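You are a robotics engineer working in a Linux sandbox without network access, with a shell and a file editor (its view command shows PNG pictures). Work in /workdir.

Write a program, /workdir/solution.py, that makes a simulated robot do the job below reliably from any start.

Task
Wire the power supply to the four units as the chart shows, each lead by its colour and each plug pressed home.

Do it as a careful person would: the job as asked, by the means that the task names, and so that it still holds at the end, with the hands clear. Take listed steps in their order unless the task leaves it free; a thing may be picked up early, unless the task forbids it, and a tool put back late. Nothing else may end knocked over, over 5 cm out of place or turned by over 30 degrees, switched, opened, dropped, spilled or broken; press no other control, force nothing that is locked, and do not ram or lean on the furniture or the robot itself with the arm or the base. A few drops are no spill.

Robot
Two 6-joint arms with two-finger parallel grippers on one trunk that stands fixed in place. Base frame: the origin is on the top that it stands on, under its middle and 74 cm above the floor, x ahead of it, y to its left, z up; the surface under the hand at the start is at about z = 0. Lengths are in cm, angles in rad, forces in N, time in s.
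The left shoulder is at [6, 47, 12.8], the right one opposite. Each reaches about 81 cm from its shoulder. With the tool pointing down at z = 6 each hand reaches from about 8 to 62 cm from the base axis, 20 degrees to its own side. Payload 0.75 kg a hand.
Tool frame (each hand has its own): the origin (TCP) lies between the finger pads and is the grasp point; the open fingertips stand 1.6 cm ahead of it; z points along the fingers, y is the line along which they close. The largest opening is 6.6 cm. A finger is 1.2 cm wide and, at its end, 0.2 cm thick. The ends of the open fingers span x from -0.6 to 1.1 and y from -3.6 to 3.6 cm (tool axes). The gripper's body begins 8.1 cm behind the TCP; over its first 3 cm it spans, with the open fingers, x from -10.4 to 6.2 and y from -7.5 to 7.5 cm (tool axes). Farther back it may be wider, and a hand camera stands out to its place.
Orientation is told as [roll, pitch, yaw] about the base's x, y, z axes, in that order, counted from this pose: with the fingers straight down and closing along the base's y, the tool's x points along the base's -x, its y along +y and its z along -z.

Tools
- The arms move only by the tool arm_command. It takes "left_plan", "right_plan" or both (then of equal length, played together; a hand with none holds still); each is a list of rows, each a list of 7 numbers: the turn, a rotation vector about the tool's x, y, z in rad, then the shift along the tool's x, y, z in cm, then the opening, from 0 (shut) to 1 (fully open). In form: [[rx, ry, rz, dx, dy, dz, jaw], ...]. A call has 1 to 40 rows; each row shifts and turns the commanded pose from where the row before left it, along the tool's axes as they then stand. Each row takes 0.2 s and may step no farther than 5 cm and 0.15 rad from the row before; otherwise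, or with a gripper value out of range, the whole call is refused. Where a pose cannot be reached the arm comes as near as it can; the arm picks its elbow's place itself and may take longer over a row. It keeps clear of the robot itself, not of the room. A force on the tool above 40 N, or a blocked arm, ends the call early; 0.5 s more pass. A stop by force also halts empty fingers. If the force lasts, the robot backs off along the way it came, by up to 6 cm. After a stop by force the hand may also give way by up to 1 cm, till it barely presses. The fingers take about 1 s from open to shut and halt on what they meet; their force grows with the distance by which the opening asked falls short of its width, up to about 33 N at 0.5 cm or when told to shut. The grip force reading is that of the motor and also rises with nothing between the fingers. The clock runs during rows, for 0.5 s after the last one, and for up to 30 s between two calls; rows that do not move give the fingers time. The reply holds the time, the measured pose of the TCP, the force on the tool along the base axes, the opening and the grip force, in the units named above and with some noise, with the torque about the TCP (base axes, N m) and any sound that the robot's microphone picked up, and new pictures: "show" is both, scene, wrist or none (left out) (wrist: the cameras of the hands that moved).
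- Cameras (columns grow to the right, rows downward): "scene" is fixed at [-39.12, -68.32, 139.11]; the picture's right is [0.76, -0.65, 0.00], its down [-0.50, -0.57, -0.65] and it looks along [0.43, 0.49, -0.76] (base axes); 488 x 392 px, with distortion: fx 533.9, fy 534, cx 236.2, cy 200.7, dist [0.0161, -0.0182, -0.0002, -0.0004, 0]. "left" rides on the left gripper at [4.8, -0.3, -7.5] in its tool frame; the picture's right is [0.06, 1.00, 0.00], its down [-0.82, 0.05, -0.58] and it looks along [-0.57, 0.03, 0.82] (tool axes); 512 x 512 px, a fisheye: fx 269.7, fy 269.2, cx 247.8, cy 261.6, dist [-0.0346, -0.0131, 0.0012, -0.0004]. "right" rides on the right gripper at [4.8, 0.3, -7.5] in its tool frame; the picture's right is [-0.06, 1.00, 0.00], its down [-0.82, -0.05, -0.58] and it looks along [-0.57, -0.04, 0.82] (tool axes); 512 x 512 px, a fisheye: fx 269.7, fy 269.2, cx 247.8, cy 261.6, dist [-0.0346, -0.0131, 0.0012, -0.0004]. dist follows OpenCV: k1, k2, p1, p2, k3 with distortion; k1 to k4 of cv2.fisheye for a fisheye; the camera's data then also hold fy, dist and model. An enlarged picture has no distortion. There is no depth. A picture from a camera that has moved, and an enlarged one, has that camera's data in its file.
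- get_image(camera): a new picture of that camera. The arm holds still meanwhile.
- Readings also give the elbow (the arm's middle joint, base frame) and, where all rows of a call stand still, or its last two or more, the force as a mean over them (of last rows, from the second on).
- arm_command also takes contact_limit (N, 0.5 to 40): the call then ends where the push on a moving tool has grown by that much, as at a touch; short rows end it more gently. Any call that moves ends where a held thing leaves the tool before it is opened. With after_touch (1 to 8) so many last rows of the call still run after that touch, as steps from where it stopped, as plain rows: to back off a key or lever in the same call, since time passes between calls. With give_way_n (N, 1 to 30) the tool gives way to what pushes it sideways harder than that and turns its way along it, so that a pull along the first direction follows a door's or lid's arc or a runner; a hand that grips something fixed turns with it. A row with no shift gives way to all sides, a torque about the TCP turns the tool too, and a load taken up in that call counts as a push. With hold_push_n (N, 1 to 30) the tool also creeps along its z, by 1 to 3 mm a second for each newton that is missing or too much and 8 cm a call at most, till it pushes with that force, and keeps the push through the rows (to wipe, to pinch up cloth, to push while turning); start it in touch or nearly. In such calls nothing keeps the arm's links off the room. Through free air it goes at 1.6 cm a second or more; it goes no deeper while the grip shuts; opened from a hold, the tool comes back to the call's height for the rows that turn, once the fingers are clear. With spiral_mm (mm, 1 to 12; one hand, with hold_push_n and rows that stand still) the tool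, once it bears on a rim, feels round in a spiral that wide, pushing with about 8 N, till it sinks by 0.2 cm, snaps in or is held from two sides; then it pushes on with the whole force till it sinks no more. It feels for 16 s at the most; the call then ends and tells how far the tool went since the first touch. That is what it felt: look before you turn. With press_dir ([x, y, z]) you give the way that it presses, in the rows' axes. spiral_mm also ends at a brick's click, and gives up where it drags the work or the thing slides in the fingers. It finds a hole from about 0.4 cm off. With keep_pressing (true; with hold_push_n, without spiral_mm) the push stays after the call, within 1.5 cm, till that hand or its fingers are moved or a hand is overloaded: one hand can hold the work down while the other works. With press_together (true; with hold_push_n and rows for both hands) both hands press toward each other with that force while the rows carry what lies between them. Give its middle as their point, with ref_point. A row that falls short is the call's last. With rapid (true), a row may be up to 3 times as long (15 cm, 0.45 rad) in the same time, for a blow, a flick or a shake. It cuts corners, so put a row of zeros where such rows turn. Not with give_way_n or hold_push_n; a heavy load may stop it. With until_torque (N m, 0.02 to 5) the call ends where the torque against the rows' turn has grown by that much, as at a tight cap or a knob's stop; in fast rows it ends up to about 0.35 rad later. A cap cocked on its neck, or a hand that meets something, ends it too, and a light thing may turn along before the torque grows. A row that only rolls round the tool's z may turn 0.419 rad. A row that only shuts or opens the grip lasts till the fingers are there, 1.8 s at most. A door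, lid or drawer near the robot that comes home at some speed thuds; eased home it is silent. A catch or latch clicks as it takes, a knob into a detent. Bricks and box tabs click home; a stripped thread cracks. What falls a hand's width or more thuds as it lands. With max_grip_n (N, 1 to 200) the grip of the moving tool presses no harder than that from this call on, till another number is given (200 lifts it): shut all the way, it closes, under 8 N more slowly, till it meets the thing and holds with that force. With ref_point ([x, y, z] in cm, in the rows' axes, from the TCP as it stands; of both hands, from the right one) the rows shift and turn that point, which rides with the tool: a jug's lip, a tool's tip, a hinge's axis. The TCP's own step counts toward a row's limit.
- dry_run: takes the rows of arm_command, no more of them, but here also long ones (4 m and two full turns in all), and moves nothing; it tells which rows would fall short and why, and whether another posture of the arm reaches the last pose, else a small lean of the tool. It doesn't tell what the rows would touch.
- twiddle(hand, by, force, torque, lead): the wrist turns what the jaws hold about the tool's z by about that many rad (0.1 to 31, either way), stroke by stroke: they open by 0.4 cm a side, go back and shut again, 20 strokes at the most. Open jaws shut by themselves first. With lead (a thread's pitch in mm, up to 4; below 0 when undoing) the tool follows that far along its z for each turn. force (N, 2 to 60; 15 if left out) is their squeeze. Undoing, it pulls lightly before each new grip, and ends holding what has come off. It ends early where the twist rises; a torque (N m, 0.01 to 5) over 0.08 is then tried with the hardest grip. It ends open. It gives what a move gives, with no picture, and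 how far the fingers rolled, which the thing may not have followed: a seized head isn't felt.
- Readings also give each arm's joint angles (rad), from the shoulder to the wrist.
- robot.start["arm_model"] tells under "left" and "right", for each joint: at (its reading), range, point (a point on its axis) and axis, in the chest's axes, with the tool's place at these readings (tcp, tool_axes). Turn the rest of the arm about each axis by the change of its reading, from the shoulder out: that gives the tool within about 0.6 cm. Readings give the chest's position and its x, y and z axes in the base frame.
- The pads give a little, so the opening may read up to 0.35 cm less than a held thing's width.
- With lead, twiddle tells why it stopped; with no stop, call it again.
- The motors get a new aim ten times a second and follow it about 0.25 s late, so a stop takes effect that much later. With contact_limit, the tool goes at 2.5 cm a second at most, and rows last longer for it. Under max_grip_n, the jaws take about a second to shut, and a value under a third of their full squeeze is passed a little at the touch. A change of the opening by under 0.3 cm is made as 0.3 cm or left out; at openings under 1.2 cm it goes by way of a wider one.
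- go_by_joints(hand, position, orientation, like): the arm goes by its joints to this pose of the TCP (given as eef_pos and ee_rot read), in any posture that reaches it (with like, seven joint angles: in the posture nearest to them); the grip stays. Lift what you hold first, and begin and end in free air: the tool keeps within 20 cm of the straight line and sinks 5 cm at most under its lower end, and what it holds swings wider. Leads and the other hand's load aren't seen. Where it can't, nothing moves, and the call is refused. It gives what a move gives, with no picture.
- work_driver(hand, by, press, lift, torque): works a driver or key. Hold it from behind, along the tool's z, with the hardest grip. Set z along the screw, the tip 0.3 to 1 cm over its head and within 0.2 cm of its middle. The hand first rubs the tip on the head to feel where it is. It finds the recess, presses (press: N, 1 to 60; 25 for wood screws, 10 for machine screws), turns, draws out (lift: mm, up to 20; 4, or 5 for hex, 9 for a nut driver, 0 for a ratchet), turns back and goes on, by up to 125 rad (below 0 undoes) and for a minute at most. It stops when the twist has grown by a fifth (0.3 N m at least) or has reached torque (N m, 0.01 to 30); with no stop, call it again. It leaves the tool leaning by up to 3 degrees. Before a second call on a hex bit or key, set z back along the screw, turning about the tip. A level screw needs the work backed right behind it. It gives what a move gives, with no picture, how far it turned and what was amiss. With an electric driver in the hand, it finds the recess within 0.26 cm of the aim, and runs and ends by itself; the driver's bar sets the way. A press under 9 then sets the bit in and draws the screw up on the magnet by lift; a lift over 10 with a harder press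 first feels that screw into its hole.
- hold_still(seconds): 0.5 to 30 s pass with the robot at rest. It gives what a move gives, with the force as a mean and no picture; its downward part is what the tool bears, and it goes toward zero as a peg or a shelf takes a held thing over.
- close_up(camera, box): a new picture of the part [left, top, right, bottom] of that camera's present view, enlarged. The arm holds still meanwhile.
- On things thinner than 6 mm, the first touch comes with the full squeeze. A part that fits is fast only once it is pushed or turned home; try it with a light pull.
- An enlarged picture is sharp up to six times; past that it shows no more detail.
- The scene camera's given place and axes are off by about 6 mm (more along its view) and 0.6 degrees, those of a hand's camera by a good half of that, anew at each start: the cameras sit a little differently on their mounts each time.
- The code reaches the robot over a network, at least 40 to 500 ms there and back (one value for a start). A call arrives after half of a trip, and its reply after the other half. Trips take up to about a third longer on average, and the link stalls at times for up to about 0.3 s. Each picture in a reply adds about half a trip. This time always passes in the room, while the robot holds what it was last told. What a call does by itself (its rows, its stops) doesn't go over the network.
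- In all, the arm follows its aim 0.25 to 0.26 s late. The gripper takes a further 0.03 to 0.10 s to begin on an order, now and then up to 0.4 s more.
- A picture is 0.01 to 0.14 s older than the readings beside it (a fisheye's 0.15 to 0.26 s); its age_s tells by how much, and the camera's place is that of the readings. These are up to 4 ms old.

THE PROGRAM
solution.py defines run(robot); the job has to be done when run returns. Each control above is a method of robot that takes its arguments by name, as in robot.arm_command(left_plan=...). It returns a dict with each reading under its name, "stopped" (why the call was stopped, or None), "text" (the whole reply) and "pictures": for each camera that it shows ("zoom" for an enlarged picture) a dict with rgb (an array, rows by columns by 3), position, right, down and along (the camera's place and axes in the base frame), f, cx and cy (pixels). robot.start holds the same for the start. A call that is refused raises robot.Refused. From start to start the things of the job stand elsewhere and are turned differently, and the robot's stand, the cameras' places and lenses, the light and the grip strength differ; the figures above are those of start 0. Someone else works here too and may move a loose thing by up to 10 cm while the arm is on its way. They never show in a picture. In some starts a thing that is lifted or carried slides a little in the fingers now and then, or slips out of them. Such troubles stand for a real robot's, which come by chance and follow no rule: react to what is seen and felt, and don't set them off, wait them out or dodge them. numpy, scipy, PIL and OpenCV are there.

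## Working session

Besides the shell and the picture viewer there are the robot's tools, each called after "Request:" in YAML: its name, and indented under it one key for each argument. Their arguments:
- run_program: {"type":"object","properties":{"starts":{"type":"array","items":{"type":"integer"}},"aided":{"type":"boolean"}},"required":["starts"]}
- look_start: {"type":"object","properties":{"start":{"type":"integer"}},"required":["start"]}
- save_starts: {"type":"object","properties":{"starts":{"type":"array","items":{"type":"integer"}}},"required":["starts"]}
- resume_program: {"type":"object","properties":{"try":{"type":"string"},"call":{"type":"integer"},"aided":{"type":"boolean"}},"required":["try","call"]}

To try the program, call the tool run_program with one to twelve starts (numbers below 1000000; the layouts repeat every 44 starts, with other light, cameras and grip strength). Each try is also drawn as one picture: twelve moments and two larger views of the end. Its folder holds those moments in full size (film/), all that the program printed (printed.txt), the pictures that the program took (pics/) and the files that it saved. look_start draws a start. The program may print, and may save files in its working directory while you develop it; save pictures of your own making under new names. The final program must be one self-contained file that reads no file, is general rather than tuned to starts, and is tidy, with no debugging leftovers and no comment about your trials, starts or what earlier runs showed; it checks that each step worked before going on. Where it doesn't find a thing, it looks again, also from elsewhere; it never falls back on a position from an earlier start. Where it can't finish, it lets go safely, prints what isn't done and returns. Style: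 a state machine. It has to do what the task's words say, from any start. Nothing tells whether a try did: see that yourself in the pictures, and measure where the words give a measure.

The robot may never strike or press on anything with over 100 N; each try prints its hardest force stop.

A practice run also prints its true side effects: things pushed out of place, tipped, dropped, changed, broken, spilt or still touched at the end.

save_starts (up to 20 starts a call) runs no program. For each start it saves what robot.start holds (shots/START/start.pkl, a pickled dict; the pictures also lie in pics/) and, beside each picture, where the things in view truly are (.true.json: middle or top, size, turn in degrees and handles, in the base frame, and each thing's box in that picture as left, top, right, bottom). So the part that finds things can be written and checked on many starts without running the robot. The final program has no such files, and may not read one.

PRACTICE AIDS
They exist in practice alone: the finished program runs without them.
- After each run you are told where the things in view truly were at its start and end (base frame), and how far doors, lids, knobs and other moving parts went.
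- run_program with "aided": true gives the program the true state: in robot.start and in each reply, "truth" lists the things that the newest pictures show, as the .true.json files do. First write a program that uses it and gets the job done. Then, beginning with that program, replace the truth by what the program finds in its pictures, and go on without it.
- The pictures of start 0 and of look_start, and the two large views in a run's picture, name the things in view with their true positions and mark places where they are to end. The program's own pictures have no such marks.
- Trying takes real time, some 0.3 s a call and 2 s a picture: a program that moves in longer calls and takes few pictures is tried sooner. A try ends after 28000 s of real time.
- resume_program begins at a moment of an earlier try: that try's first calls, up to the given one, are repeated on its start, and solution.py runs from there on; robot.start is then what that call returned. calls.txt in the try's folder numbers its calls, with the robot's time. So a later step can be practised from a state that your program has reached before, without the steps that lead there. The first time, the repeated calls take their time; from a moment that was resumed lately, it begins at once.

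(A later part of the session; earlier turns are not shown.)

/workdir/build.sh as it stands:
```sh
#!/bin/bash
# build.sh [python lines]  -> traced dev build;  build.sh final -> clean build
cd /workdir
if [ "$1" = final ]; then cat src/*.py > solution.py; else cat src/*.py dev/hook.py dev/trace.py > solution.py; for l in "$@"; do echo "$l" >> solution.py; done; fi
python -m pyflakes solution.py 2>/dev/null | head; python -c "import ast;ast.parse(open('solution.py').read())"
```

```bash
cd /workdir && cat src/80_job.py
```

```text
# ---------------------------------------------------------------- the job

class State(Enum):
    FIND_BASE = auto()
    CALIBRATE = auto()
    READ_CHART = auto()
    SURVEY = auto()
    CHOOSE_LEAD = auto()
    FIND_PLUGS = auto()
    CHECK_CORD = auto()
    MAKE_PLAN = auto()
    PLAN_TUG = auto()
    PICK = auto()
    PINCH_CORD = auto()
    RAISE_BASE = auto()
    RELAY = auto()
    LOWER_BASE = auto()
    PIVOT = auto()
    CARRY = auto()
    INSERT = auto()
    PRESS = auto()
    RELEASE = auto()
    INSPECT = auto()
    FREE_CORD = auto()
    REGRIP = auto()
    VERIFY = auto()
    RECOVER = auto()
    FINISH = auto()


LOW_HOVER, ENTRY_DEPTH, HOME_GAP = 1.5, 0.22, 0.11
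TOUCH_FORCE, ENTRY_FORCE, BUMP_FORCE, PRESS_FORCE, MOST_FORCE = 10.0, 13.0, 16.0, 23.0, 32.0
ROUNDS_PER_LEAD, ROUNDS_PER_SOCKET, MOST_SETBACKS = 24, 4, 50

# Where the pin feels for the hole: along the fingers and across them, from the place aimed at.
PECKS = ((0, 0), (0.28, 0), (-0.28, 0), (0, 0.22), (0, -0.22), (0.55, 0), (-0.55, 0))
# A plug that leans jams, so one that sticks is rocked by these steps along the fingers under a growing push.
ROCKING = (0.0, 0.4, -0.8, 1.1, -1.4, 0.7)


def backed(pose, distance):
    return pose.shifted(-distance * pose.R[:, 2])


def outward(side):
    return np.array([1.0, 1.0 if side == "left" else -1.0, 1.0])


class Job:
    """The state machine. Each state's method checks its own work and returns the next state."""

    def __init__(self, robot):
        self.cell = Cell(robot)
        self.room, self.calibration = self.cell.room, self.cell.calibration
        self.arm = self.wiring = self.colour = self.tactics = self.plan = None
        self.number = self.seat = self.mouth = self.hold_on_base = None
        self.unhooked, self.failed_grasps, self.cord_in_way = set(), [], False
        self.unchecked, self.snapped, self.confirmed, self.verified = [], set(), set(), False
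        self.base_found, self.calibrated, self.surveyed = False, set(), False
        self.hints = {colour: [] for colour in HUES}
        self.rounds = Counter()

    def run(self):
        state = State.FIND_BASE
        while state is not None:
            try:
                state = getattr(self, state.name.lower())()
            except (Setback, self.cell.robot.Refused) as setback:
                print(f"{state.name}: {setback}")
                if isinstance(setback, Snag) and self.arm is not None and self.arm.held is not None:
                    self._doubt_twin()
                self.rounds["setbacks"] += 1
                fallback = State.RECOVER if self.rounds["setbacks"] < MOST_SETBACKS else State.FINISH
                state = None if state is State.FINISH else fallback

    # ------------------------------------------------------------ helpers

    def _park(self, arm):
        pose = Pose(tool_axes(0.0), outward(arm.side) * [30.0, 44.0, 30.0])
        if norm(arm.tool().p - pose.p) > 3:
            arm.travel(pose, FULL_OPENING)

    def _use(self, side):
        """Hands the work to that arm, with the other one out of its way."""
        if self.arm is not self.cell.arms[side]:
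            self._park(self.cell.arms[side].other)
            self.arm = self.cell.arms[side]
        return self.arm

    def _nearest_arm(self, point):
        def distance(arm):
            return norm((point - arm.kinematics.shoulder)[:2]) - (10 if arm is self.arm else 0)

        return self._use(min(self.cell.arms.values(), key=distance).side)

    def _finder(self, views, colour=None):
        return PlugFinder(views, colour or self.colour, self.calibration.base())

    def _open_sockets(self, colour):
        return [number for number in self.wiring[colour] if number not in self.room.seated]

    def _plausible(self, plug):
        """Rules out what floats in the air, unless it is very plain to see."""
        resting = plug.centre[2] < 3.2 or plug.score > 0.8 and self.room.to_base(plug.centre) < 2.5
        return plug.score > 0.7 and (resting or plug.score > 0.88 and self.room.to_base(plug.centre) < 10)

    def _stands_in(self, plug, number):
        """What is found near a seated plug is that plug itself, unless it is plainly seen to lie on its side."""
        apart = number not in self.room.seated or abs(plug.axis[2]) < 0.5 and plug.score > 0.85
        return norm(plug.centre - self.room.home(number).at(-0.3)) < (1.2 if apart else 3.5)

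    def _doubt(self, number):
        self.confirmed.discard(number)
        self.unchecked += [] if number in self.unchecked else [number]

    def _doubt_twin(self):
        """A pull on the cord may have drawn the lead's seated plug out a little, so that one is pressed again."""
        for number in set(self.wiring[self.colour]) & set(self.room.seated):
            self.snapped.discard(number)
            self.rounds[number] = 0
            self._doubt(number)

    def _note_plugs(self, views):
        """Brings the room's plugs up to date with the views; returns the loose ones that they show, by colour."""
        room, shown = self.room, {}

        def off_the_chart(point):
            return room.to_chart(np.linspace([view.pose.p for view in views], point, 30)).min() > 0.4

        for colour, sockets in self.wiring.items():
            finder = self._finder(views, colour)
            found = list(filter(self._plausible, finder.search(off_the_chart))) if self._open_sockets(colour) else []
            for number in sockets:
                standing = [plug for plug in found if self._stands_in(plug, number)]
                found = [plug for plug in found if plug not in standing]
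                if standing and number not in room.seated:
                    room.seated[number] = colour
                    self._doubt(number)
            wanted = len(self._open_sockets(colour))
            shown[colour] = found[:wanted]
            kept = [plug for plug in room.loose[colour] if not finder.would_show(plug)]
            if colour != self.colour:
                found = [plug for plug in found if all(norm(plug.centre - old.centre) > 2.5 for old in kept)]
            kept = [plug for plug in kept if all(norm(plug.centre - new.centre) > 2.5 for new in found)]
            known = found + kept if colour == self.colour else sorted(found + kept, key=lambda plug: -plug.score)
            room.loose[colour] = known[:wanted]
        return shown

    # ------------------------------------------------------------ getting to know the place

    def find_base(self):
        arms = self.cell.arms.values()
        self.base_found = self.rounds["setbacks"] == 0 and any(
            self.cell.find_base(arm, self.cell.first_picture(arm)) for arm in arms)
        for place, arm in itertools.product(([24.0, 24.0, 30.0], [32.0, 12.0, 28.0]), arms):
            if not self.base_found:
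                start = arm.tool()
                arm.nudge(UP * max(0.0, place[2] - start.p[2]), stride=3.0)
                arm.glide([Pose(tool_axes(0.0), outward(arm.side) * place)], FULL_OPENING)
                self.base_found = self.cell.find_base(arm, self.cell.picture(arm))
        return State.CALIBRATE if self.base_found else State.FINISH

    def calibrate(self):
        """Sights the base from the most telling poses till each camera's place on its hand is known."""
        for side in ("right", "left"):
            arm, sightings = self._use(side), 0
            for _ in range(7):
                if side in self.calibrated:
                    break
                targets = self.calibration.base()([[x, 0.0, TOP] for x in (0.0, -7.0 * outward(side)[1])])
                viewpoints = [pair for target in targets
                              for pair in self.cell.viewpoints(arm, target, 21.0, pitches=(35, 0, -35))]
                view = self.cell.visit(arm, [(0.3 * cost + 3 * np.log(self.calibration.doubt(side, pose)), pose)
                                             for cost, pose in viewpoints])
                sightings += view is not None and view.marks > 0
                if sightings >= 3 and self.calibration.doubt(side) < 0.13 or sightings >= 5:
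                    self.calibrated.add(side)
            if sightings >= 3:
                self.calibrated.add(side)
            if side not in self.calibrated:
                raise Setback(f"the {side} camera does not make out the base")
        return State.READ_CHART

    def read_chart(self):
        arm, views = self._use("left"), []
        for x, distance in ((0, 34), (10, 30), (-10, 30), (18, 28), (-16, 28), (5, 40)):
            target = self.calibration.base()([x, 21.0, 11.0])
            facing = self.calibration.base().R[:, 1]
            viewpoints = self.cell.viewpoints(arm, target, distance, pitches=(-20, -35))
            view = self.cell.visit(arm, [(cost + 6 * angle_between(pose.R[:2, 2], facing[:2]), pose)
                                         for cost, pose in viewpoints])
            views += [] if view is None else [view]
            chart = find_chart(views)
            if chart is not None and wiring_of(chart[1]) is not None:
                self.room.chart, self.wiring = chart[0], wiring_of(chart[1])
                return State.SURVEY
        raise Setback("the chart cannot be read")

    def survey(self):
        for x in (24.0, -26.0):
            target = self.calibration.base()([x, -8.0, 0.0])
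            self._note_plugs(self.cell.look_round(self._nearest_arm(target), target, 32.0))
        self.surveyed = True
        return State.CHOOSE_LEAD

    # ------------------------------------------------------------ one plug after another

    def _may_be_hooked(self, colour):
        """Whether the lead lies so that its cord could run round one of the base's feet, and would tear if pulled."""
        plugs = self.room.loose[colour]
        if colour in self.unhooked or len(self._open_sockets(colour)) < 2:
            return False
        return len(plugs) < 2 or self.room.foot_within(cord_between(*plugs), 3.5) is not None

    def choose_lead(self):
        """Hooked leads are freed first. Then come those of the inner supply sockets, the hardest to get at later."""
        if self.cell.heard.pop("pop", 0) or self.cell.strained:
            self.cell.strained = False
            for number in self.room.seated:
                self._doubt(number)
        if self.unchecked:
            return State.INSPECT
        waiting = [colour for colour in HUES if self._open_sockets(colour) and self.rounds[colour] < ROUNDS_PER_LEAD]
        if not waiting:
            return State.VERIFY

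        def rank(colour):
            x = SOCKETS[self.wiring[colour][0], 0]
            return self.rounds[colour] // 8, colour in self.unhooked, len(self._open_sockets(colour)), abs(x), -x

        self.unhooked.update(colour for colour in HUES if not self._may_be_hooked(colour))
        self.colour = min(waiting, key=rank)
        self.rounds[self.colour] += 1
        self.verified = False
        return State.FIND_PLUGS

    def find_plugs(self):
        known = self.room.loose[self.colour]
        places = ([np.mean([plug.centre for plug in known], axis=0)] if known else []) + self.hints[self.colour]
        sweep = self.calibration.base()([(x, y, 0.0) for x in (0, -20, 20, -36, 34) for y in (-14, 4)])
        for number in set(self.wiring[self.colour]) & set(self.room.seated):
            sweep = self.room.socket(number) * [1, 1, 0] + np.vstack([TOP * UP, 15 * level(np.arange(6) * np.pi / 3)])
        if places:
            sweep = sweep[np.argsort(norm(sweep - places[0], axis=1))]
        for target in places + list(sweep):
            for _ in range(2):
                shown = self._note_plugs(self.cell.look_round(self._nearest_arm(target), target, 22.0))[self.colour]
                if self.unchecked:
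                    return State.INSPECT
                if not shown:
                    break
                middle = np.mean([plug.centre for plug in shown], axis=0)
                if norm(middle - target) > 10:
                    target = middle
                elif self._may_be_hooked(self.colour):
                    return State.CHECK_CORD
                else:
                    just_freed = self.plan is not None and self.plan.lift is not None
                    return State.MAKE_PLAN if just_freed or self.colour in self.unhooked else State.CHOOSE_LEAD
        raise Setback(f"no loose {self.colour} plug is to be seen")

    def _trace_cord(self):
        """For each loose plug of the lead, the cord's run from it, which points are seen twice and which lie apart."""
        room, colour, known = self.room, self.colour, self.room.loose[self.colour]
        target = np.mean([plug.at(RELIEF_END - 4) for plug in known], axis=0)
        views = self.cell.look_round(self._nearest_arm(target), target, 24.0, count=3)
        if not views:
            raise Setback(f"the {colour} cord is out of the cameras' sight")
        self._note_plugs(views)
        room.loose[colour] = room.loose[colour] or known
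        tracer = CordTracer(views, colour, self.calibration.base())
        for plug in room.loose[colour]:
            run, sightings = tracer.trace(plug, room.twin(colour, plug))
            yield plug, run, sightings > 1, tracer.solitary(run)

    def _misses_near(self, plan, within_turn):
        offsets = [plan.grasp.pose.offset_to(pose) for pose in self.failed_grasps]
        return sum(norm(offset[:3]) < 2.0 and norm(offset[3:]) < within_turn for offset in offsets)

    def _adopt(self, plans):
        """Takes the cheapest plan, shunning grasps that have failed; returns whether there is one."""
        plans = [plan for plan in plans if self._misses_near(plan, np.pi) < 3]
        self.plan = min(plans, key=lambda plan: plan.cost + 4 * self._misses_near(plan, 0.4), default=None)
        return self.plan is not None

    def check_cord(self):
        """Follows the cord and, if it runs round a foot under the base's plate, plans how to free it."""
        room, colour = self.room, self.colour
        _, run, sure, _ = next(self._trace_cord())
        if sure.mean() < 0.35 and len(room.loose[colour]) == 2:
            run = cord_between(*room.loose[colour])
        foot = room.foot_within(run, 1.6)
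        if foot is None or room.under_plate(run).sum() < 4:
            self.unhooked.add(colour)
            return State.CHOOSE_LEAD
        self.tactics = Tactics(room, colour, self.wiring[colour], foot)
        if not self._adopt(self.tactics.freeing_plans()):
            raise Setback(f"the {colour} cord is caught behind a foot of the base")
        return State.PICK

    def make_plan(self):
        """A plug that is awkward to seat as it lies is first taken to a better spot."""
        self.tactics = Tactics(self.room, self.colour, self.wiring[self.colour])
        plans = self.tactics.direct_plans()
        if not self._adopt(plans) or self.plan.cost > 3 * RELAY_COST:
            plans += self.tactics.pivoting_plans() + self.tactics.relay_plans()
        return State.PICK if self._adopt(plans) else State.PLAN_TUG
< truncated lines 310-505 >
...f.seat, descent, twin in self.tactics.deliveries(arm.side, arm.tool(), arm.held, self.number)[:12:2]:
            hover = self.seat.shifted(HOVER * UP)
            if descent is not None:
                self.room.loose[self.colour] = []
            way = arm.way_to(hover, anchor=self._anchor()) if descent is None \
                else arm.way_to(descent[0], heights=(HANG_HEIGHT, HANG_HEIGHT + 7))
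            if way is not None:
                break
        else:
            raise Setback(f"the {self.colour} plug cannot be seated as it is held")
        if descent is None:
            arm.travel(hover, stride=2.5, way=way)
        else:
            self.hints[self.colour].insert(0, twin.centre)
            arm.travel(descent[0], stride=3.0, rest=5, way=way)
            self._check_hold()
            self.room.loose[self.colour] = [twin]
            arm.glide(descent[1:2], stride=1.0)
            arm.glide(descent[2:] + [hover], stride=1.8)
        self._check_hold()
        self.cell.heard.pop("snap", 0)
        self.cord_in_way = False
        return State.INSERT

    # ------------------------------------------------------------ seating a plug

    def _over(self, place, gap):
        """The tool's pose with the held plug upright and its pin's tip that far above place."""
        return seating_pose(self.arm.held, Plug(place + (PIN_TIP + gap) * UP, -UP), self.seat.R)

    def _cord_at_mouth(self, views):
        """The side on which a cord seems to lie right by the socket's mouth; None if there is none."""
        plugs = {self.colour: self.room.home(self.number)} if self.number in self.room.seated else {}
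        tracers = [CordTracer(views, colour, self.calibration.base(), plugs.get(colour)) for colour in HUES]
        misfit, side = min((tracer.passing(self.room.socket(self.number)) for tracer in tracers), key=by_cost)
        return side if misfit < 0.3 else None

    def _look_at_base(self):
        """A view that shows where the base now stands; the hand draws back till it has one."""
        for _ in range(3):
            view = self.cell.look(self.arm)
            if view.marks:
                return view
            self.arm.feel(3.0 * UP - 1.5 * self.seat.R[:, 2])
        raise Setback(f"socket {SOCKET_NAMES[self.number]} is not to be seen")

    def _take_sight(self, view):
        """Notes where the socket's mouth is by the arm's own reckoning, and looks at the held plug."""
        self.mouth = self.arm.reckoning(view)(self.room.socket(self.number))
        self.cord_in_way |= self._cord_at_mouth([view]) is not None
        return self._sight_held(view)

    def _take_aim(self):
        """Comes down to hover over the socket, till two looks in a row agree on the pin."""
        arm = self.arm
        for _ in range(3):
            if not arm.planner.allows(self._over(self.mouth, -HOME_DEPTH), arm.opening()):
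                raise Setback(f"the {self.colour} plug has turned too far in the fingers")
            arm.steer(self._over(self.mouth, LOW_HOVER), stride=2.0)
            self._check_hold()
            before = arm.held
            if self._take_sight(self.cell.look(arm)) < 0.35:
                arm.held = Plug((before.centre + arm.held.centre) / 2, before.axis + arm.held.axis)
                return
        if self.rounds["aims"] > 1:
            raise Setback(f"it is not to be seen how the {self.colour} plug sits in the fingers")

    def _peck(self, place):
        """Lowers the pin onto place, steering as it goes; returns the height at which a light push leaves its tip."""
        arm, over = self.arm, self._over(place, 0.0)
        for gap in (0.7, 0.4, 0.25, 0.25, 0.2, 0.2):
            off = arm.tool().offset_to(over.shifted(gap * UP))
            miss = arm.plug().tip - place
            if miss[2] < 0.45 and norm(miss[:2]) < 0.09:
                break
            arm.nudge(0.75 * (gap * UP - miss), 0.75 * off[3:] * (gap > 0.3))
        arm.bear_down(over, ENTRY_FORCE, over.p[2] - 2 * ENTRY_DEPTH)
        return arm.plug().tip[2]

    def insert(self):
        arm, felt = self.arm, []
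        self.rounds["aims"] += 1
        if self.rounds["aims"] > 3:
            raise Setback(f"the {self.colour} plug does not go into socket {SOCKET_NAMES[self.number]}")
        self._take_sight(self._look_at_base())
        if norm((arm.plug().tip - self.mouth)[:2]) > 2.5:
            return State.CARRY
        self._take_aim()
        closing = self.seat.R[:, 1]
        for ahead, aside in PECKS[:3 if self.rounds["aims"] == 1 else None]:
            place = self.mouth + ahead * np.cross(closing, UP) + aside * closing
            place[2] = max(felt, default=place[2])
            felt.append(self._peck(place))
            if felt[-1] < place[2] - ENTRY_DEPTH or self.cell.heard["snap"]:
                self.mouth = place
                return State.PRESS
            arm.relax()
            arm.nudge(1.0 * UP)
        arm.nudge(2.0 * UP)
        return State.INSERT

    def press(self):
        """Pushes the plug down till it has snapped home and sinks no more, or else slips in the fingers."""
        arm, over, heard = self.arm, self._over(self.mouth, 0.0), self.cell.heard
        home = over.p[2] - HOME_DEPTH
        try:
            arm.bear_down(over, PRESS_FORCE, home - 0.3)
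            for step, sway in enumerate(ROCKING):
                gap = arm.tool().p[2] - home
                if gap < -0.3 or heard["snap"] and not arm.sinking and (gap < 0.07 or step > 2):
                    break
                arm.lean(np.clip(MOST_FORCE - arm.push(), 0, 3.0), np.r_[sway * cord_side(over.R), 0, 0, 0])
        except Setback as setback:
            print(f"PRESS: {setback}")
        arm.relax()
        if not heard["snap"] and np.isfinite(self._take_sight(self.cell.look(arm))) and arm.holds_plug() \
                and not ENTRY_DEPTH < self.mouth[2] - arm.plug().tip[2] < HOME_DEPTH + 0.5:
            arm.nudge((self.mouth[2] + 3.0 - arm.plug().tip[2]) * UP)
            return State.INSERT
        return State.RELEASE

    def release(self):
        """A plug that was not heard to snap home, or may stand on a cord, is to be inspected."""
        self.room.seated[self.number] = self.colour
        self.room.tried_spots = []
        self._doubt(self.number)
        if self.cell.heard.pop("snap", 0):
            self.snapped.add(self.number)
            if not self.cord_in_way:
                self.unchecked.remove(self.number)
                self.confirmed.add(self.number)
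        self.arm.let_go()
        return State.CHOOSE_LEAD

    def _sight_seated(self, view):
        """The plug that stands in the socket as an enlarged picture shows it; None if it shows none."""
        home = self.room.home(self.number)
        finder = self._finder([self.cell.close_up(self.arm, view, home.at(-0.4), 2.8)])
        seen = finder.fit(Guesses([home, Plug(home.at(-0.4), -UP)], np.diag([0.08, 0.08, 0.5]), 0.15, PIN_TIP))
        if seen.score < 0.6:
            return None
        seen = finder.sharpen(seen)
        sight, miss = seen.at(BODY_FRONT) - view.pose.p, home.centre - seen.at(BODY_FRONT)
        shift = sight * (miss[:2] @ sight[:2]) / (sight[:2] @ sight[:2])
        seen = seen.moved(Pose(p=shift))
        stands = angle_between(seen.axis, -UP) < rad(30) and seen.at(BODY_FRONT)[2] > TOP - 0.6
        return seen if stands and norm((miss - shift)[:2]) < 0.4 and norm(shift) < 1.5 else None

    def _views_of(self, plug):
        """Views of the plug from the side that also show the base's print: from here if that will do, then others."""
        arm, lines = self.arm, []
        camera = arm.tool() @ self.calibration.mount(arm.side)
        line = plug.centre - camera.p
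        if norm(line) < 30 and 0.25 < -unit(line)[2] < 0.8 and angle_between(line, camera.R[:, 2]) < rad(40):
            lines.append(line)
            yield self.cell.look(arm)
        for _ in range(3):
            arm = self._nearest_arm(plug.centre)
            view = self.cell.visit(arm, self.cell.viewpoints(arm, plug.centre, 24.0, taken=lines, pitches=(-25, 64)))
            if view is not None:
                lines.append(plug.centre - view.pose.p)
                yield view

    def inspect(self):
        """Looks, from as many sides as it takes, whether a plug stands in its socket with its shoulder on the top."""
        number = self.number = min(self.unchecked, key=lambda n: norm(self.room.socket(n) - self.arm.tool().p))
        self.colour, self.cord_in_way, gaps = self.room.seated[number], False, []
        for view in self._views_of(self.room.home(number)):
            plug = self._sight_seated(view) if view.marks else None
            gaps += [] if plug is None else [plug.at(BODY_FRONT)[2] - TOP]
            self.cord_in_way |= self._cord_at_mouth([view]) is not None
            if abs(sum(gaps) - len(gaps) * HOME_GAP) > 0.12:
                break
        self.unchecked.remove(number)
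        if not gaps:
            del self.room.seated[number]
            self.snapped.discard(number)
            self.hints[self.colour].insert(0, self.room.socket(number))
        elif np.mean(gaps) < HOME_GAP and (number in self.snapped or self.rounds[number]):
            self.confirmed.add(number)
        elif self.rounds[number] < ROUNDS_PER_SOCKET:
            self.rounds[number] += 1
            self.verified = False
            self._doubt(number)
            return State.FREE_CORD if self.cord_in_way else State.REGRIP
        return State.CHOOSE_LEAD

    def free_cord(self):
        """Rakes a cord out from under the plug's shoulder; the fingertips just clear the top, or they would stick."""
        mouth = self.room.socket(self.number)
        views = self.cell.look_round(self._nearest_arm(mouth), mouth, 22.0)
        toward = self._cord_at_mouth(views) if views else None
        options = [] if toward is None else [(cost + 2 * (arm is not self.arm), arm.side, pose, way)
                                             for arm in self.cell.arms.values()
                                             for cost, pose, way in arm.planner.rakes(self.number, toward)]
        if options:
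            _, side, pose, way = min(options, key=by_cost)
            start = self._come_near(self._use(side), pose, PINCH_OPENING)
            self.arm.grip(NARROW_OPENING)
            for ahead in (0.0, 0.0, 0.7, 1.4, 2.1, 2.7, 3.3, 3.3):
                self.arm.steer(start.shifted(ahead * way + 0.1 * UP), 0.8)
            self.arm.let_go()
        return State.REGRIP

    def regrip(self):
        """Takes a plug that stands proud by its strain relief, where the fingers cannot slide down it."""
        options = []
        for arm, held in itertools.product(self.cell.arms.values(), map(held_by_relief, SEATING_ANGLES[:4])):
            costs, R, p = arm.planner.seatings(self.number, held)
            costs += 2 * (arm is not self.arm) + 0.5 * norm(rotvec_of(R @ arm.tool().R.T), axis=1)
            options.append((costs.min(), arm.side, held, Pose(R[costs.argmin()], p[costs.argmin()])))
        cost, side, held, self.seat = min(options, key=by_cost)
        if np.isinf(cost):
            raise Setback(f"the plug in socket {SOCKET_NAMES[self.number]} is out of the hands' reach")
        arm = self._use(side)
        arm.travel(backed(self.seat.shifted(0.5 * UP), APPROACH), PINCH_OPENING)
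        for gaps in ((3.0,), (1.2, 0.3, 0.0), (0.0, 0.0)):
            view = self.cell.look(arm)
            plug = self._sight_seated(view)
            if plug is None:
                raise Setback(f"the plug in socket {SOCKET_NAMES[self.number]} is not to be seen")
            self.mouth, relief = arm.reckoning(view)([self.room.socket(self.number), plug.at(RELIEF_GRIP)])
            for gap in gaps:
                arm.steer(backed(Pose(self.seat.R, relief - self.seat.R @ held.at(RELIEF_GRIP)), gap), 0.85)
        arm.grip(0.0)
        if arm.opening() < 0.35:
            raise Setback(f"the fingers missed the plug in socket {SOCKET_NAMES[self.number]}")
        arm.held = Plug(arm.tool().local(relief) * [1, 0, 1] - RELIEF_GRIP * held.axis, held.axis)
        return State.PRESS

    # ------------------------------------------------------------ ending

    def verify(self):
        """Looks over the finished wiring, and has each plug inspected that does not show where it belongs."""
        if self.verified:
            return State.FINISH
        self.verified = True
        middle = self.calibration.base()(TOP * UP)
        views = self.cell.look_round(self._nearest_arm(middle), middle, 32.0)
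        for number, colour in self.room.seated.items():
            body = self.room.home(number).at(np.array([-0.9, 0.0, 0.9]))
            if not any(np.all(view.sample(view.colour_depth(colour), view.pixels(body), -9) > 0) for view in views):
                self._doubt(number)
        return State.CHOOSE_LEAD

    def _clear_hand(self):
        """Lets down what the working hand still holds, and takes the hand away from the work."""
        arm = self.arm
        if arm.held is not None and arm.holds():
            arm.feel(-arm.planner.drop(arm.tool(), arm.opening(), arm.held) * UP)
        if arm.tool().p[2] < 12 or arm.jaw == 0:
            arm.let_go()

    def recover(self):
        """Frees the hands, laying down what they hold, and takes up the work where it stands."""
        arm = self.arm
        if arm is None:
            return State.CALIBRATE if self.base_found else State.FIND_BASE
        if arm.held is not None:
            self.hints[self.colour].insert(0, arm.tool().p * [1, 1, 0])
            self.rounds["rescues"] += 1
            if arm.holds() and self.rounds["rescues"] < 3 and self.plan.lift is None and not self.cell.heard["pop"]:
                arm.relax()
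                arm.nudge(3.0 * UP, stride=2.0)
                spot = self.tactics.resting_place(arm.side, arm.plug(), grasp_angle(arm.held), self.plan.overhang)[1]
                self.plan = self.plan._replace(socket=None, spot=spot)
                if spot is not None:
                    return State.RELAY
        self._clear_hand()
        if self.hold_on_base is not None:
            return State.LOWER_BASE
        if len(self.calibrated) < 2:
            return State.CALIBRATE
        if self.wiring is None:
            return State.READ_CHART
        return State.CHOOSE_LEAD if self.surveyed else State.SURVEY

    def finish(self):
        for number, name in enumerate(SOCKET_NAMES):
            if number not in self.confirmed:
                print(f"Not done: socket {name} has no plug that is seen to be home.")
        if self.arm is not None and self.arm.jaw == 0:
            self._clear_hand()
        if self.hold_on_base is not None:
            self.lower_base()
        for arm in self.cell.arms.values() if self.base_found else ():
            self._park(arm)
        return None


def run(robot):
    Job(robot).run()
```

```bash
cd /workdir && ./build.sh && cat dev/hook.py && cat dev/brief.sh && tail -5 solution.py && wc -l solution.py
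```

```text
import pickle, time as _time
np.set_printoptions(precision=2, suppress=True, linewidth=170)
LOG = []
def say(*a):
    with open('say.txt', 'a') as f: print(f'[{len(LOG)}]', *a, file=f)
class Logged:
    def __init__(s, robot):
        s._r = robot; s.start = robot.start; s.Refused = robot.Refused; s.truth = robot.start.get('truth', []); s.first = s._pack(robot.start)
    def _pack(s, rep):
        rep = dict(rep)
        rep['pictures'] = {c: dict(p, rgb=cv2.imencode('.png', p['rgb'])[1]) for c, p in rep.get('pictures', {}).items()}
        return rep
    def __getattr__(s, name):
        def call(**kw):
            rep = getattr(s._r, name)(**kw)
            if rep.get('truth'): s.truth = rep['truth']
            LOG.append((name, kw, s._pack(rep)))
            return rep
        return call
    def save(s): pickle.dump((s.first, LOG), open('log.pkl', 'wb'))
    def things(s, name): return [t for t in s.truth if t['name'] == name]
def extra(rep): return [l for l in rep['text'].split('\n') if not l.startswith(('left_', 'right_', 'chest', 't:', 'left joints', 'right joints'))]
#!/bin/bash
# brief trace of a run
grep -E "plan (left|right)|SETBACK|landing|landed|== regrip|== verify|Error|Trace|raised|base (up|down)|snaps|snag|HEARD (pop|thud|rip)|== inspect" /workdir/runs/$1/say.txt | sed -e "s/'stops so far[^']*',\? \?//" -e "s/snaps.*wall/wall/" -e 's/  */ /g' -e 's/hand out of reach, approached as far as the arm can//' -e 's/(the readings are from after the stop); the commanded pose is now the//' -e 's/landed \[([^)]*)\]/landed/' | cut -c1-${2:-150}
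    except Halt: pass
    except Exception:
        import traceback; say(traceback.format_exc()); raise
    finally:
        robot.save(); pickle.dump(SNAPS, open('snaps.pkl', 'wb')); say('snaps', [(s['calls'], len(s['seated'])) for s in SNAPS], f'wall {_time.time()-T0:.0f}')
2959 solution.py
```

```bash
cd /workdir && sed -n 305,510p src/80_job.py
```

```text
        self.tactics = Tactics(self.room, self.colour, self.wiring[self.colour])
        plans = self.tactics.direct_plans()
        if not self._adopt(plans) or self.plan.cost > 3 * RELAY_COST:
            plans += self.tactics.pivoting_plans() + self.tactics.relay_plans()
        return State.PICK if self._adopt(plans) else State.PLAN_TUG

    def plan_tug(self):
        """A plug that the fingers cannot get round is to be moved by its cord."""
        if not self._adopt([plan for plug, run, sure, apart in self._trace_cord()
                            for plan in self.tactics.tugging_plans(plug, run, sure & apart)]):
            self.failed_grasps.clear()
            raise Setback(f"the {self.colour} lead is out of the hands' reach")
        return State.PINCH_CORD

    def _sight_loose(self, plug, enlarged):
        """The plug as the hand's camera now shows it; it may have moved, as the hand pushes its cord."""
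        view, twin = self.cell.picture(self.arm), self.room.twin(self.colour, self.plan.plug)
        finder = self._finder([view]).without(twin)
        seen = finder.fit(Guesses([plug], np.diag([1.0, 1.0, 0.25]), 0.3))
        if seen.score < 0.8:
            seen = max([seen] + finder.search(lambda point: norm(point - plug.centre) < 7),
                       key=lambda other: other.score - 0.06 * abs(other.centre[2] - plug.centre[2]))
        if enlarged:
            finder = self._finder([self.cell.close_up(self.arm, view, seen.centre, 2.8)]).without(twin)
            seen = finder.sharpen(finder.fit(Guesses([seen], 0.6, 0.2)))
        if seen.score < 0.7 or angle_between(seen.axis, self.plan.plug.axis) > 0.7:
            raise Setback(f"the {self.colour} plug is not where it was")
        return seen.settled(view.pose.p)

    def _adapted(self, grasp, plug):
        """That grasp of the plug as it now lies, at another angle if need be."""
        for change in rad([0, 6, -6, 12, -12, 20, 30]) * np.sign(grasp.angle):
            pose = grasp_pose(plug, grasp.pose.R[:, 1], grasp.angle + change, grasp.opening)
            if self.arm.planner.allows(pose, grasp.opening, self.plan.plug.centre):
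                return grasp._replace(pose=pose, angle=grasp.angle + change)
        raise Setback(f"the {self.colour} plug lies too close to something")

    def _is_round(self, plug, grasp, slack):
        """Whether the fingers stand round the plug as in that grasp, and deep enough, give or take the slack.

        A lead that has taken many rounds has to do with a shallower grasp."""
        tool, deepest = self.arm.tool(), min(bite(plug.moved(grasp.pose.inverse())), 0.65)
        least = 0.0 if self.plan.socket is None else np.interp(self.rounds[self.colour], [4, 7], [0.34, 0.1])
        ahead, aside, _ = np.abs(grasp.pose.local(tool.p))
        return ahead < slack and aside < 0.2 + slack and norm(grasp.pose.offset_to(tool)[3:]) < 0.4 * slack \
            and bite(plug.moved(tool.inverse())) > max((2 - 4 * slack) * deepest, least)

    def _reach_round(self):
        """Steers the open fingers round the planned plug by sight, the more slowly if it moves; returns the plug."""
        arm, plug, grasp = self.arm, self.plan.plug, self.plan.grasp
        gap, strayed, bumps = APPROACH, False, 0
        for stage in range(9):
            before, plug = plug, self._sight_loose(plug, enlarged=gap <= 0)
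            grasp = self._adapted(grasp, plug)
            off, pressing = grasp.pose.local(arm.tool().p), arm.push() > BUMP_FORCE
            strayed |= stage > 1 and norm((plug.centre - before.centre)[:2]) > 0.4
            if gap <= 0 and self._is_round(plug, grasp, 0.45 if stage > 4 or pressing or strayed else 0.3):
                return plug
            bumps += pressing
            if bumps > 1:
                raise Setback(f"the fingers meet something beside the {self.colour} plug")
            if pressing:
                arm.relax()
            restless = norm(plug.centre - before.centre) > 0.6 or abs(off[1]) > grasp.opening / 2 - 0.7
            gaps = (3.0,) if stage == 0 else (1.5,) if pressing or restless and (stage < 4 or abs(off[1]) > 0.6) \
                else (1.2, 0.3, 0.0) if gap > 2 else (0.3, 0.0) if gap > 0 else (-0.1,)
            for gap in gaps:
                arm.steer(backed(grasp.pose, gap), 1.0 if gap > 1 else 0.8)
                if arm.push() > BUMP_FORCE:
                    gap = 0.0
                    break
        raise Setback(f"the {self.colour} plug keeps moving away")

    def _take_up(self, held, height):
        """Notes that the planned grasp has come off, and lifts the plug."""
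        self.failed_grasps.pop()
        self.arm.held, self.number = held, self.plan.socket
        self.rounds["aims"] = self.rounds["rescues"] = 0
        self.room.loose[self.colour].remove(self.plan.plug)
        self.hints[self.colour] = [self.plan.plug.centre]
        self.arm.nudge(height * UP, stride=2.0)
        if self.cell.heard["pop"]:
            raise Setback(f"another lead has come up with the {self.colour} one")

    def pick(self):
        self.failed_grasps.append(self.plan.grasp.pose)
        arm = self._use(self.plan.side)
        arm.travel(backed(self.plan.grasp.pose, APPROACH), self.plan.grasp.opening)
        held = self._reach_round().moved(arm.tool().inverse())
        arm.grip(0.0)
        if not arm.holds_plug():
            raise Setback(f"the fingers did not close on the {self.colour} plug alone")
        self._take_up(Plug(held.centre * [1, 0, 1], held.axis * [1, 0, 1]), 4.0)
        self._check_hold()
        if self.plan.spot is None:
            return State.CARRY
        return State.RELAY if self.plan.lift is None else State.RAISE_BASE

    def _come_near(self, arm, pose, opening):
        """Steers the open fingers by sight to just short of pose; returns that pose by the arm's own reckoning."""
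        arm.travel(backed(pose, APPROACH), opening)
        goal = arm.reckoning(self.cell.look(arm)) @ pose
        for gap in (4.5, 3.0, 1.5, 0.4):
            arm.steer(backed(goal, gap), 0.9)
        return goal

    def pinch_cord(self):
        """Takes the cord near the plug, which from then on is taken to stand straight out from the fingers."""
        grasp, overhang = self.plan.grasp, self.plan.overhang
        self.failed_grasps.append(grasp.pose)
        arm = self._use(self.plan.side)
        goal = self._come_near(arm, grasp.pose, grasp.opening)
        arm.bear_down(goal, TOUCH_FORCE, goal.p[2] - 0.1)
        arm.grip(0.0)
        if not arm.holds(thickest=0.7 if overhang < 5 else 0.32):
            raise Setback(f"the fingers did not close on the {self.colour} cord alone")
        axis = np.array([np.sin(grasp.angle), 0.0, np.cos(grasp.angle)])
        self._take_up(Plug(UP + overhang * axis, axis), overhang + 4.0)
        return State.RELAY

    def raise_base(self):
        """The other hand takes one of the units and tilts the base, till the foot is clear of the cord."""
        helper, lift = self.arm.other, self.plan.lift
        self.hold_on_base = self.calibration.base() @ lift.grip
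        helper.travel(self.hold_on_base.shifted(APPROACH * UP), UNIT_OPENING)
        for gaps in ((2.5,), (1.6, 1.4, 0.5, 0.0)):
            base = helper.reckoning(self.cell.look(helper)) @ self.calibration.base()
            for gap in gaps:
                helper.steer((base @ lift.grip).shifted(gap * UP), 0.9)
        helper.grip(0.0)
        self.hold_on_base = helper.aim
        if not helper.holds(5.2, 6.0):
            raise Setback("the fingers did not close on the unit")
        if not helper.heave(base @ lift.tilt @ base.inverse() @ helper.tool()) or not helper.holds(5.2):
            raise Setback("the base does not lift")
        return State.RELAY

    def lower_base(self):
        helper, hold = self.arm.other, self.hold_on_base
        if helper.holds():
            back = helper.aim.offset_to(hold)
            with suppress(Setback):
                helper.nudge(back[:3], back[3:], stride=0.4)
        if helper.tool().p[2] < hold.p[2] + 4:
            helper.relax()
            helper.grip(UNIT_OPENING)
            helper.nudge(APPROACH * UP, stride=2.0)
        self.hold_on_base = None
        self._park(helper)
        return State.FIND_PLUGS

    def _check_hold(self):
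        if not self.arm.holds_plug():
            raise Setback(f"the {self.colour} plug has slipped in the fingers")

    def _sight_held(self, view):
        """Finds how the plug sits in the fingers; returns how far the pin is from where it was thought to be."""
        arm = self.arm
        to_view = arm.reckoning(view).inverse() @ arm.tool()
        guess = arm.held.moved(to_view)
        seen = self._finder([self.cell.close_up(arm, view, guess.at(0.2), 2.8)]).held(guess, to_view)
        if seen is None:
            return np.inf
        arm.held = seen.moved(to_view.inverse())
        return norm(seen.tip - guess.tip)

    def _anchor(self):
        """Where the held plug's cord ends, if that is known."""
        return next((twin.at(RELIEF_END) for twin in self.room.plugs(self.colour)), None)

    def relay(self):
        """Lays the held plug down on the planned spot."""
        arm, spot, overhang = self.arm, self.plan.spot, self.plan.overhang
        turned = turn(UP * heading_of(spot.axis)) @ lying_grasp(grasp_angle(arm.held))[0].R
        pose = seating_pose(arm.held, spot, turned)
        arm.travel(pose.shifted((3.0 + overhang) * UP + 0.5 * overhang * spot.axis), anchor=self._anchor(), stride=2.5)
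        for gap in (1.0, 0.15):
            arm.steer(pose.shifted(gap * UP), 0.9)
        if self.plan.socket is not None:
            return State.PIVOT
        self.room.loose[self.colour].append(spot)
        self.room.tried_spots += [spot.centre] if self.hold_on_base is None else []
        arm.let_go()
        return State.CHOOSE_LEAD if self.hold_on_base is None else State.LOWER_BASE

    def pivot(self):
        """Leans the hand back while the table holds up the plug's tail, which turns the plug between the pads."""
        arm, tool = self.arm, self.arm.tool()
        arm.bear_down(tool, TOUCH_FORCE, tool.p[2] - 1.0)
        arm.swing((angle_between(tool.R[:, 2], -cord_side(tool.R)) - LOWEST_ANGLE) * tool.R[:, 1], arm.held.centre)
        arm.held = Plug(arm.held.centre, lying_grasp(PIVOT_ANGLE)[1].axis)
        arm.relax()
        arm.nudge(4.0 * UP, stride=2.0)
        self._check_hold()
        self._sight_held(self.cell.picture(arm))
        return State.CARRY

    def carry(self):
        """Takes the plug over its socket. A first plug goes high, and its twin is let down on a chosen spot."""
        arm = self.arm
        for _, self.seat, descent, twin in self.tactics.deliveries(arm.side, arm.tool(), arm.held, self.number)[:12:2]:
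            hover = self.seat.shifted(HOVER * UP)
            if descent is not None:
                self.room.loose[self.colour] = []
            way = arm.way_to(hover, anchor=self._anchor()) if descent is None \
                else arm.way_to(descent[0], heights=(HANG_HEIGHT, HANG_HEIGHT + 7))
```

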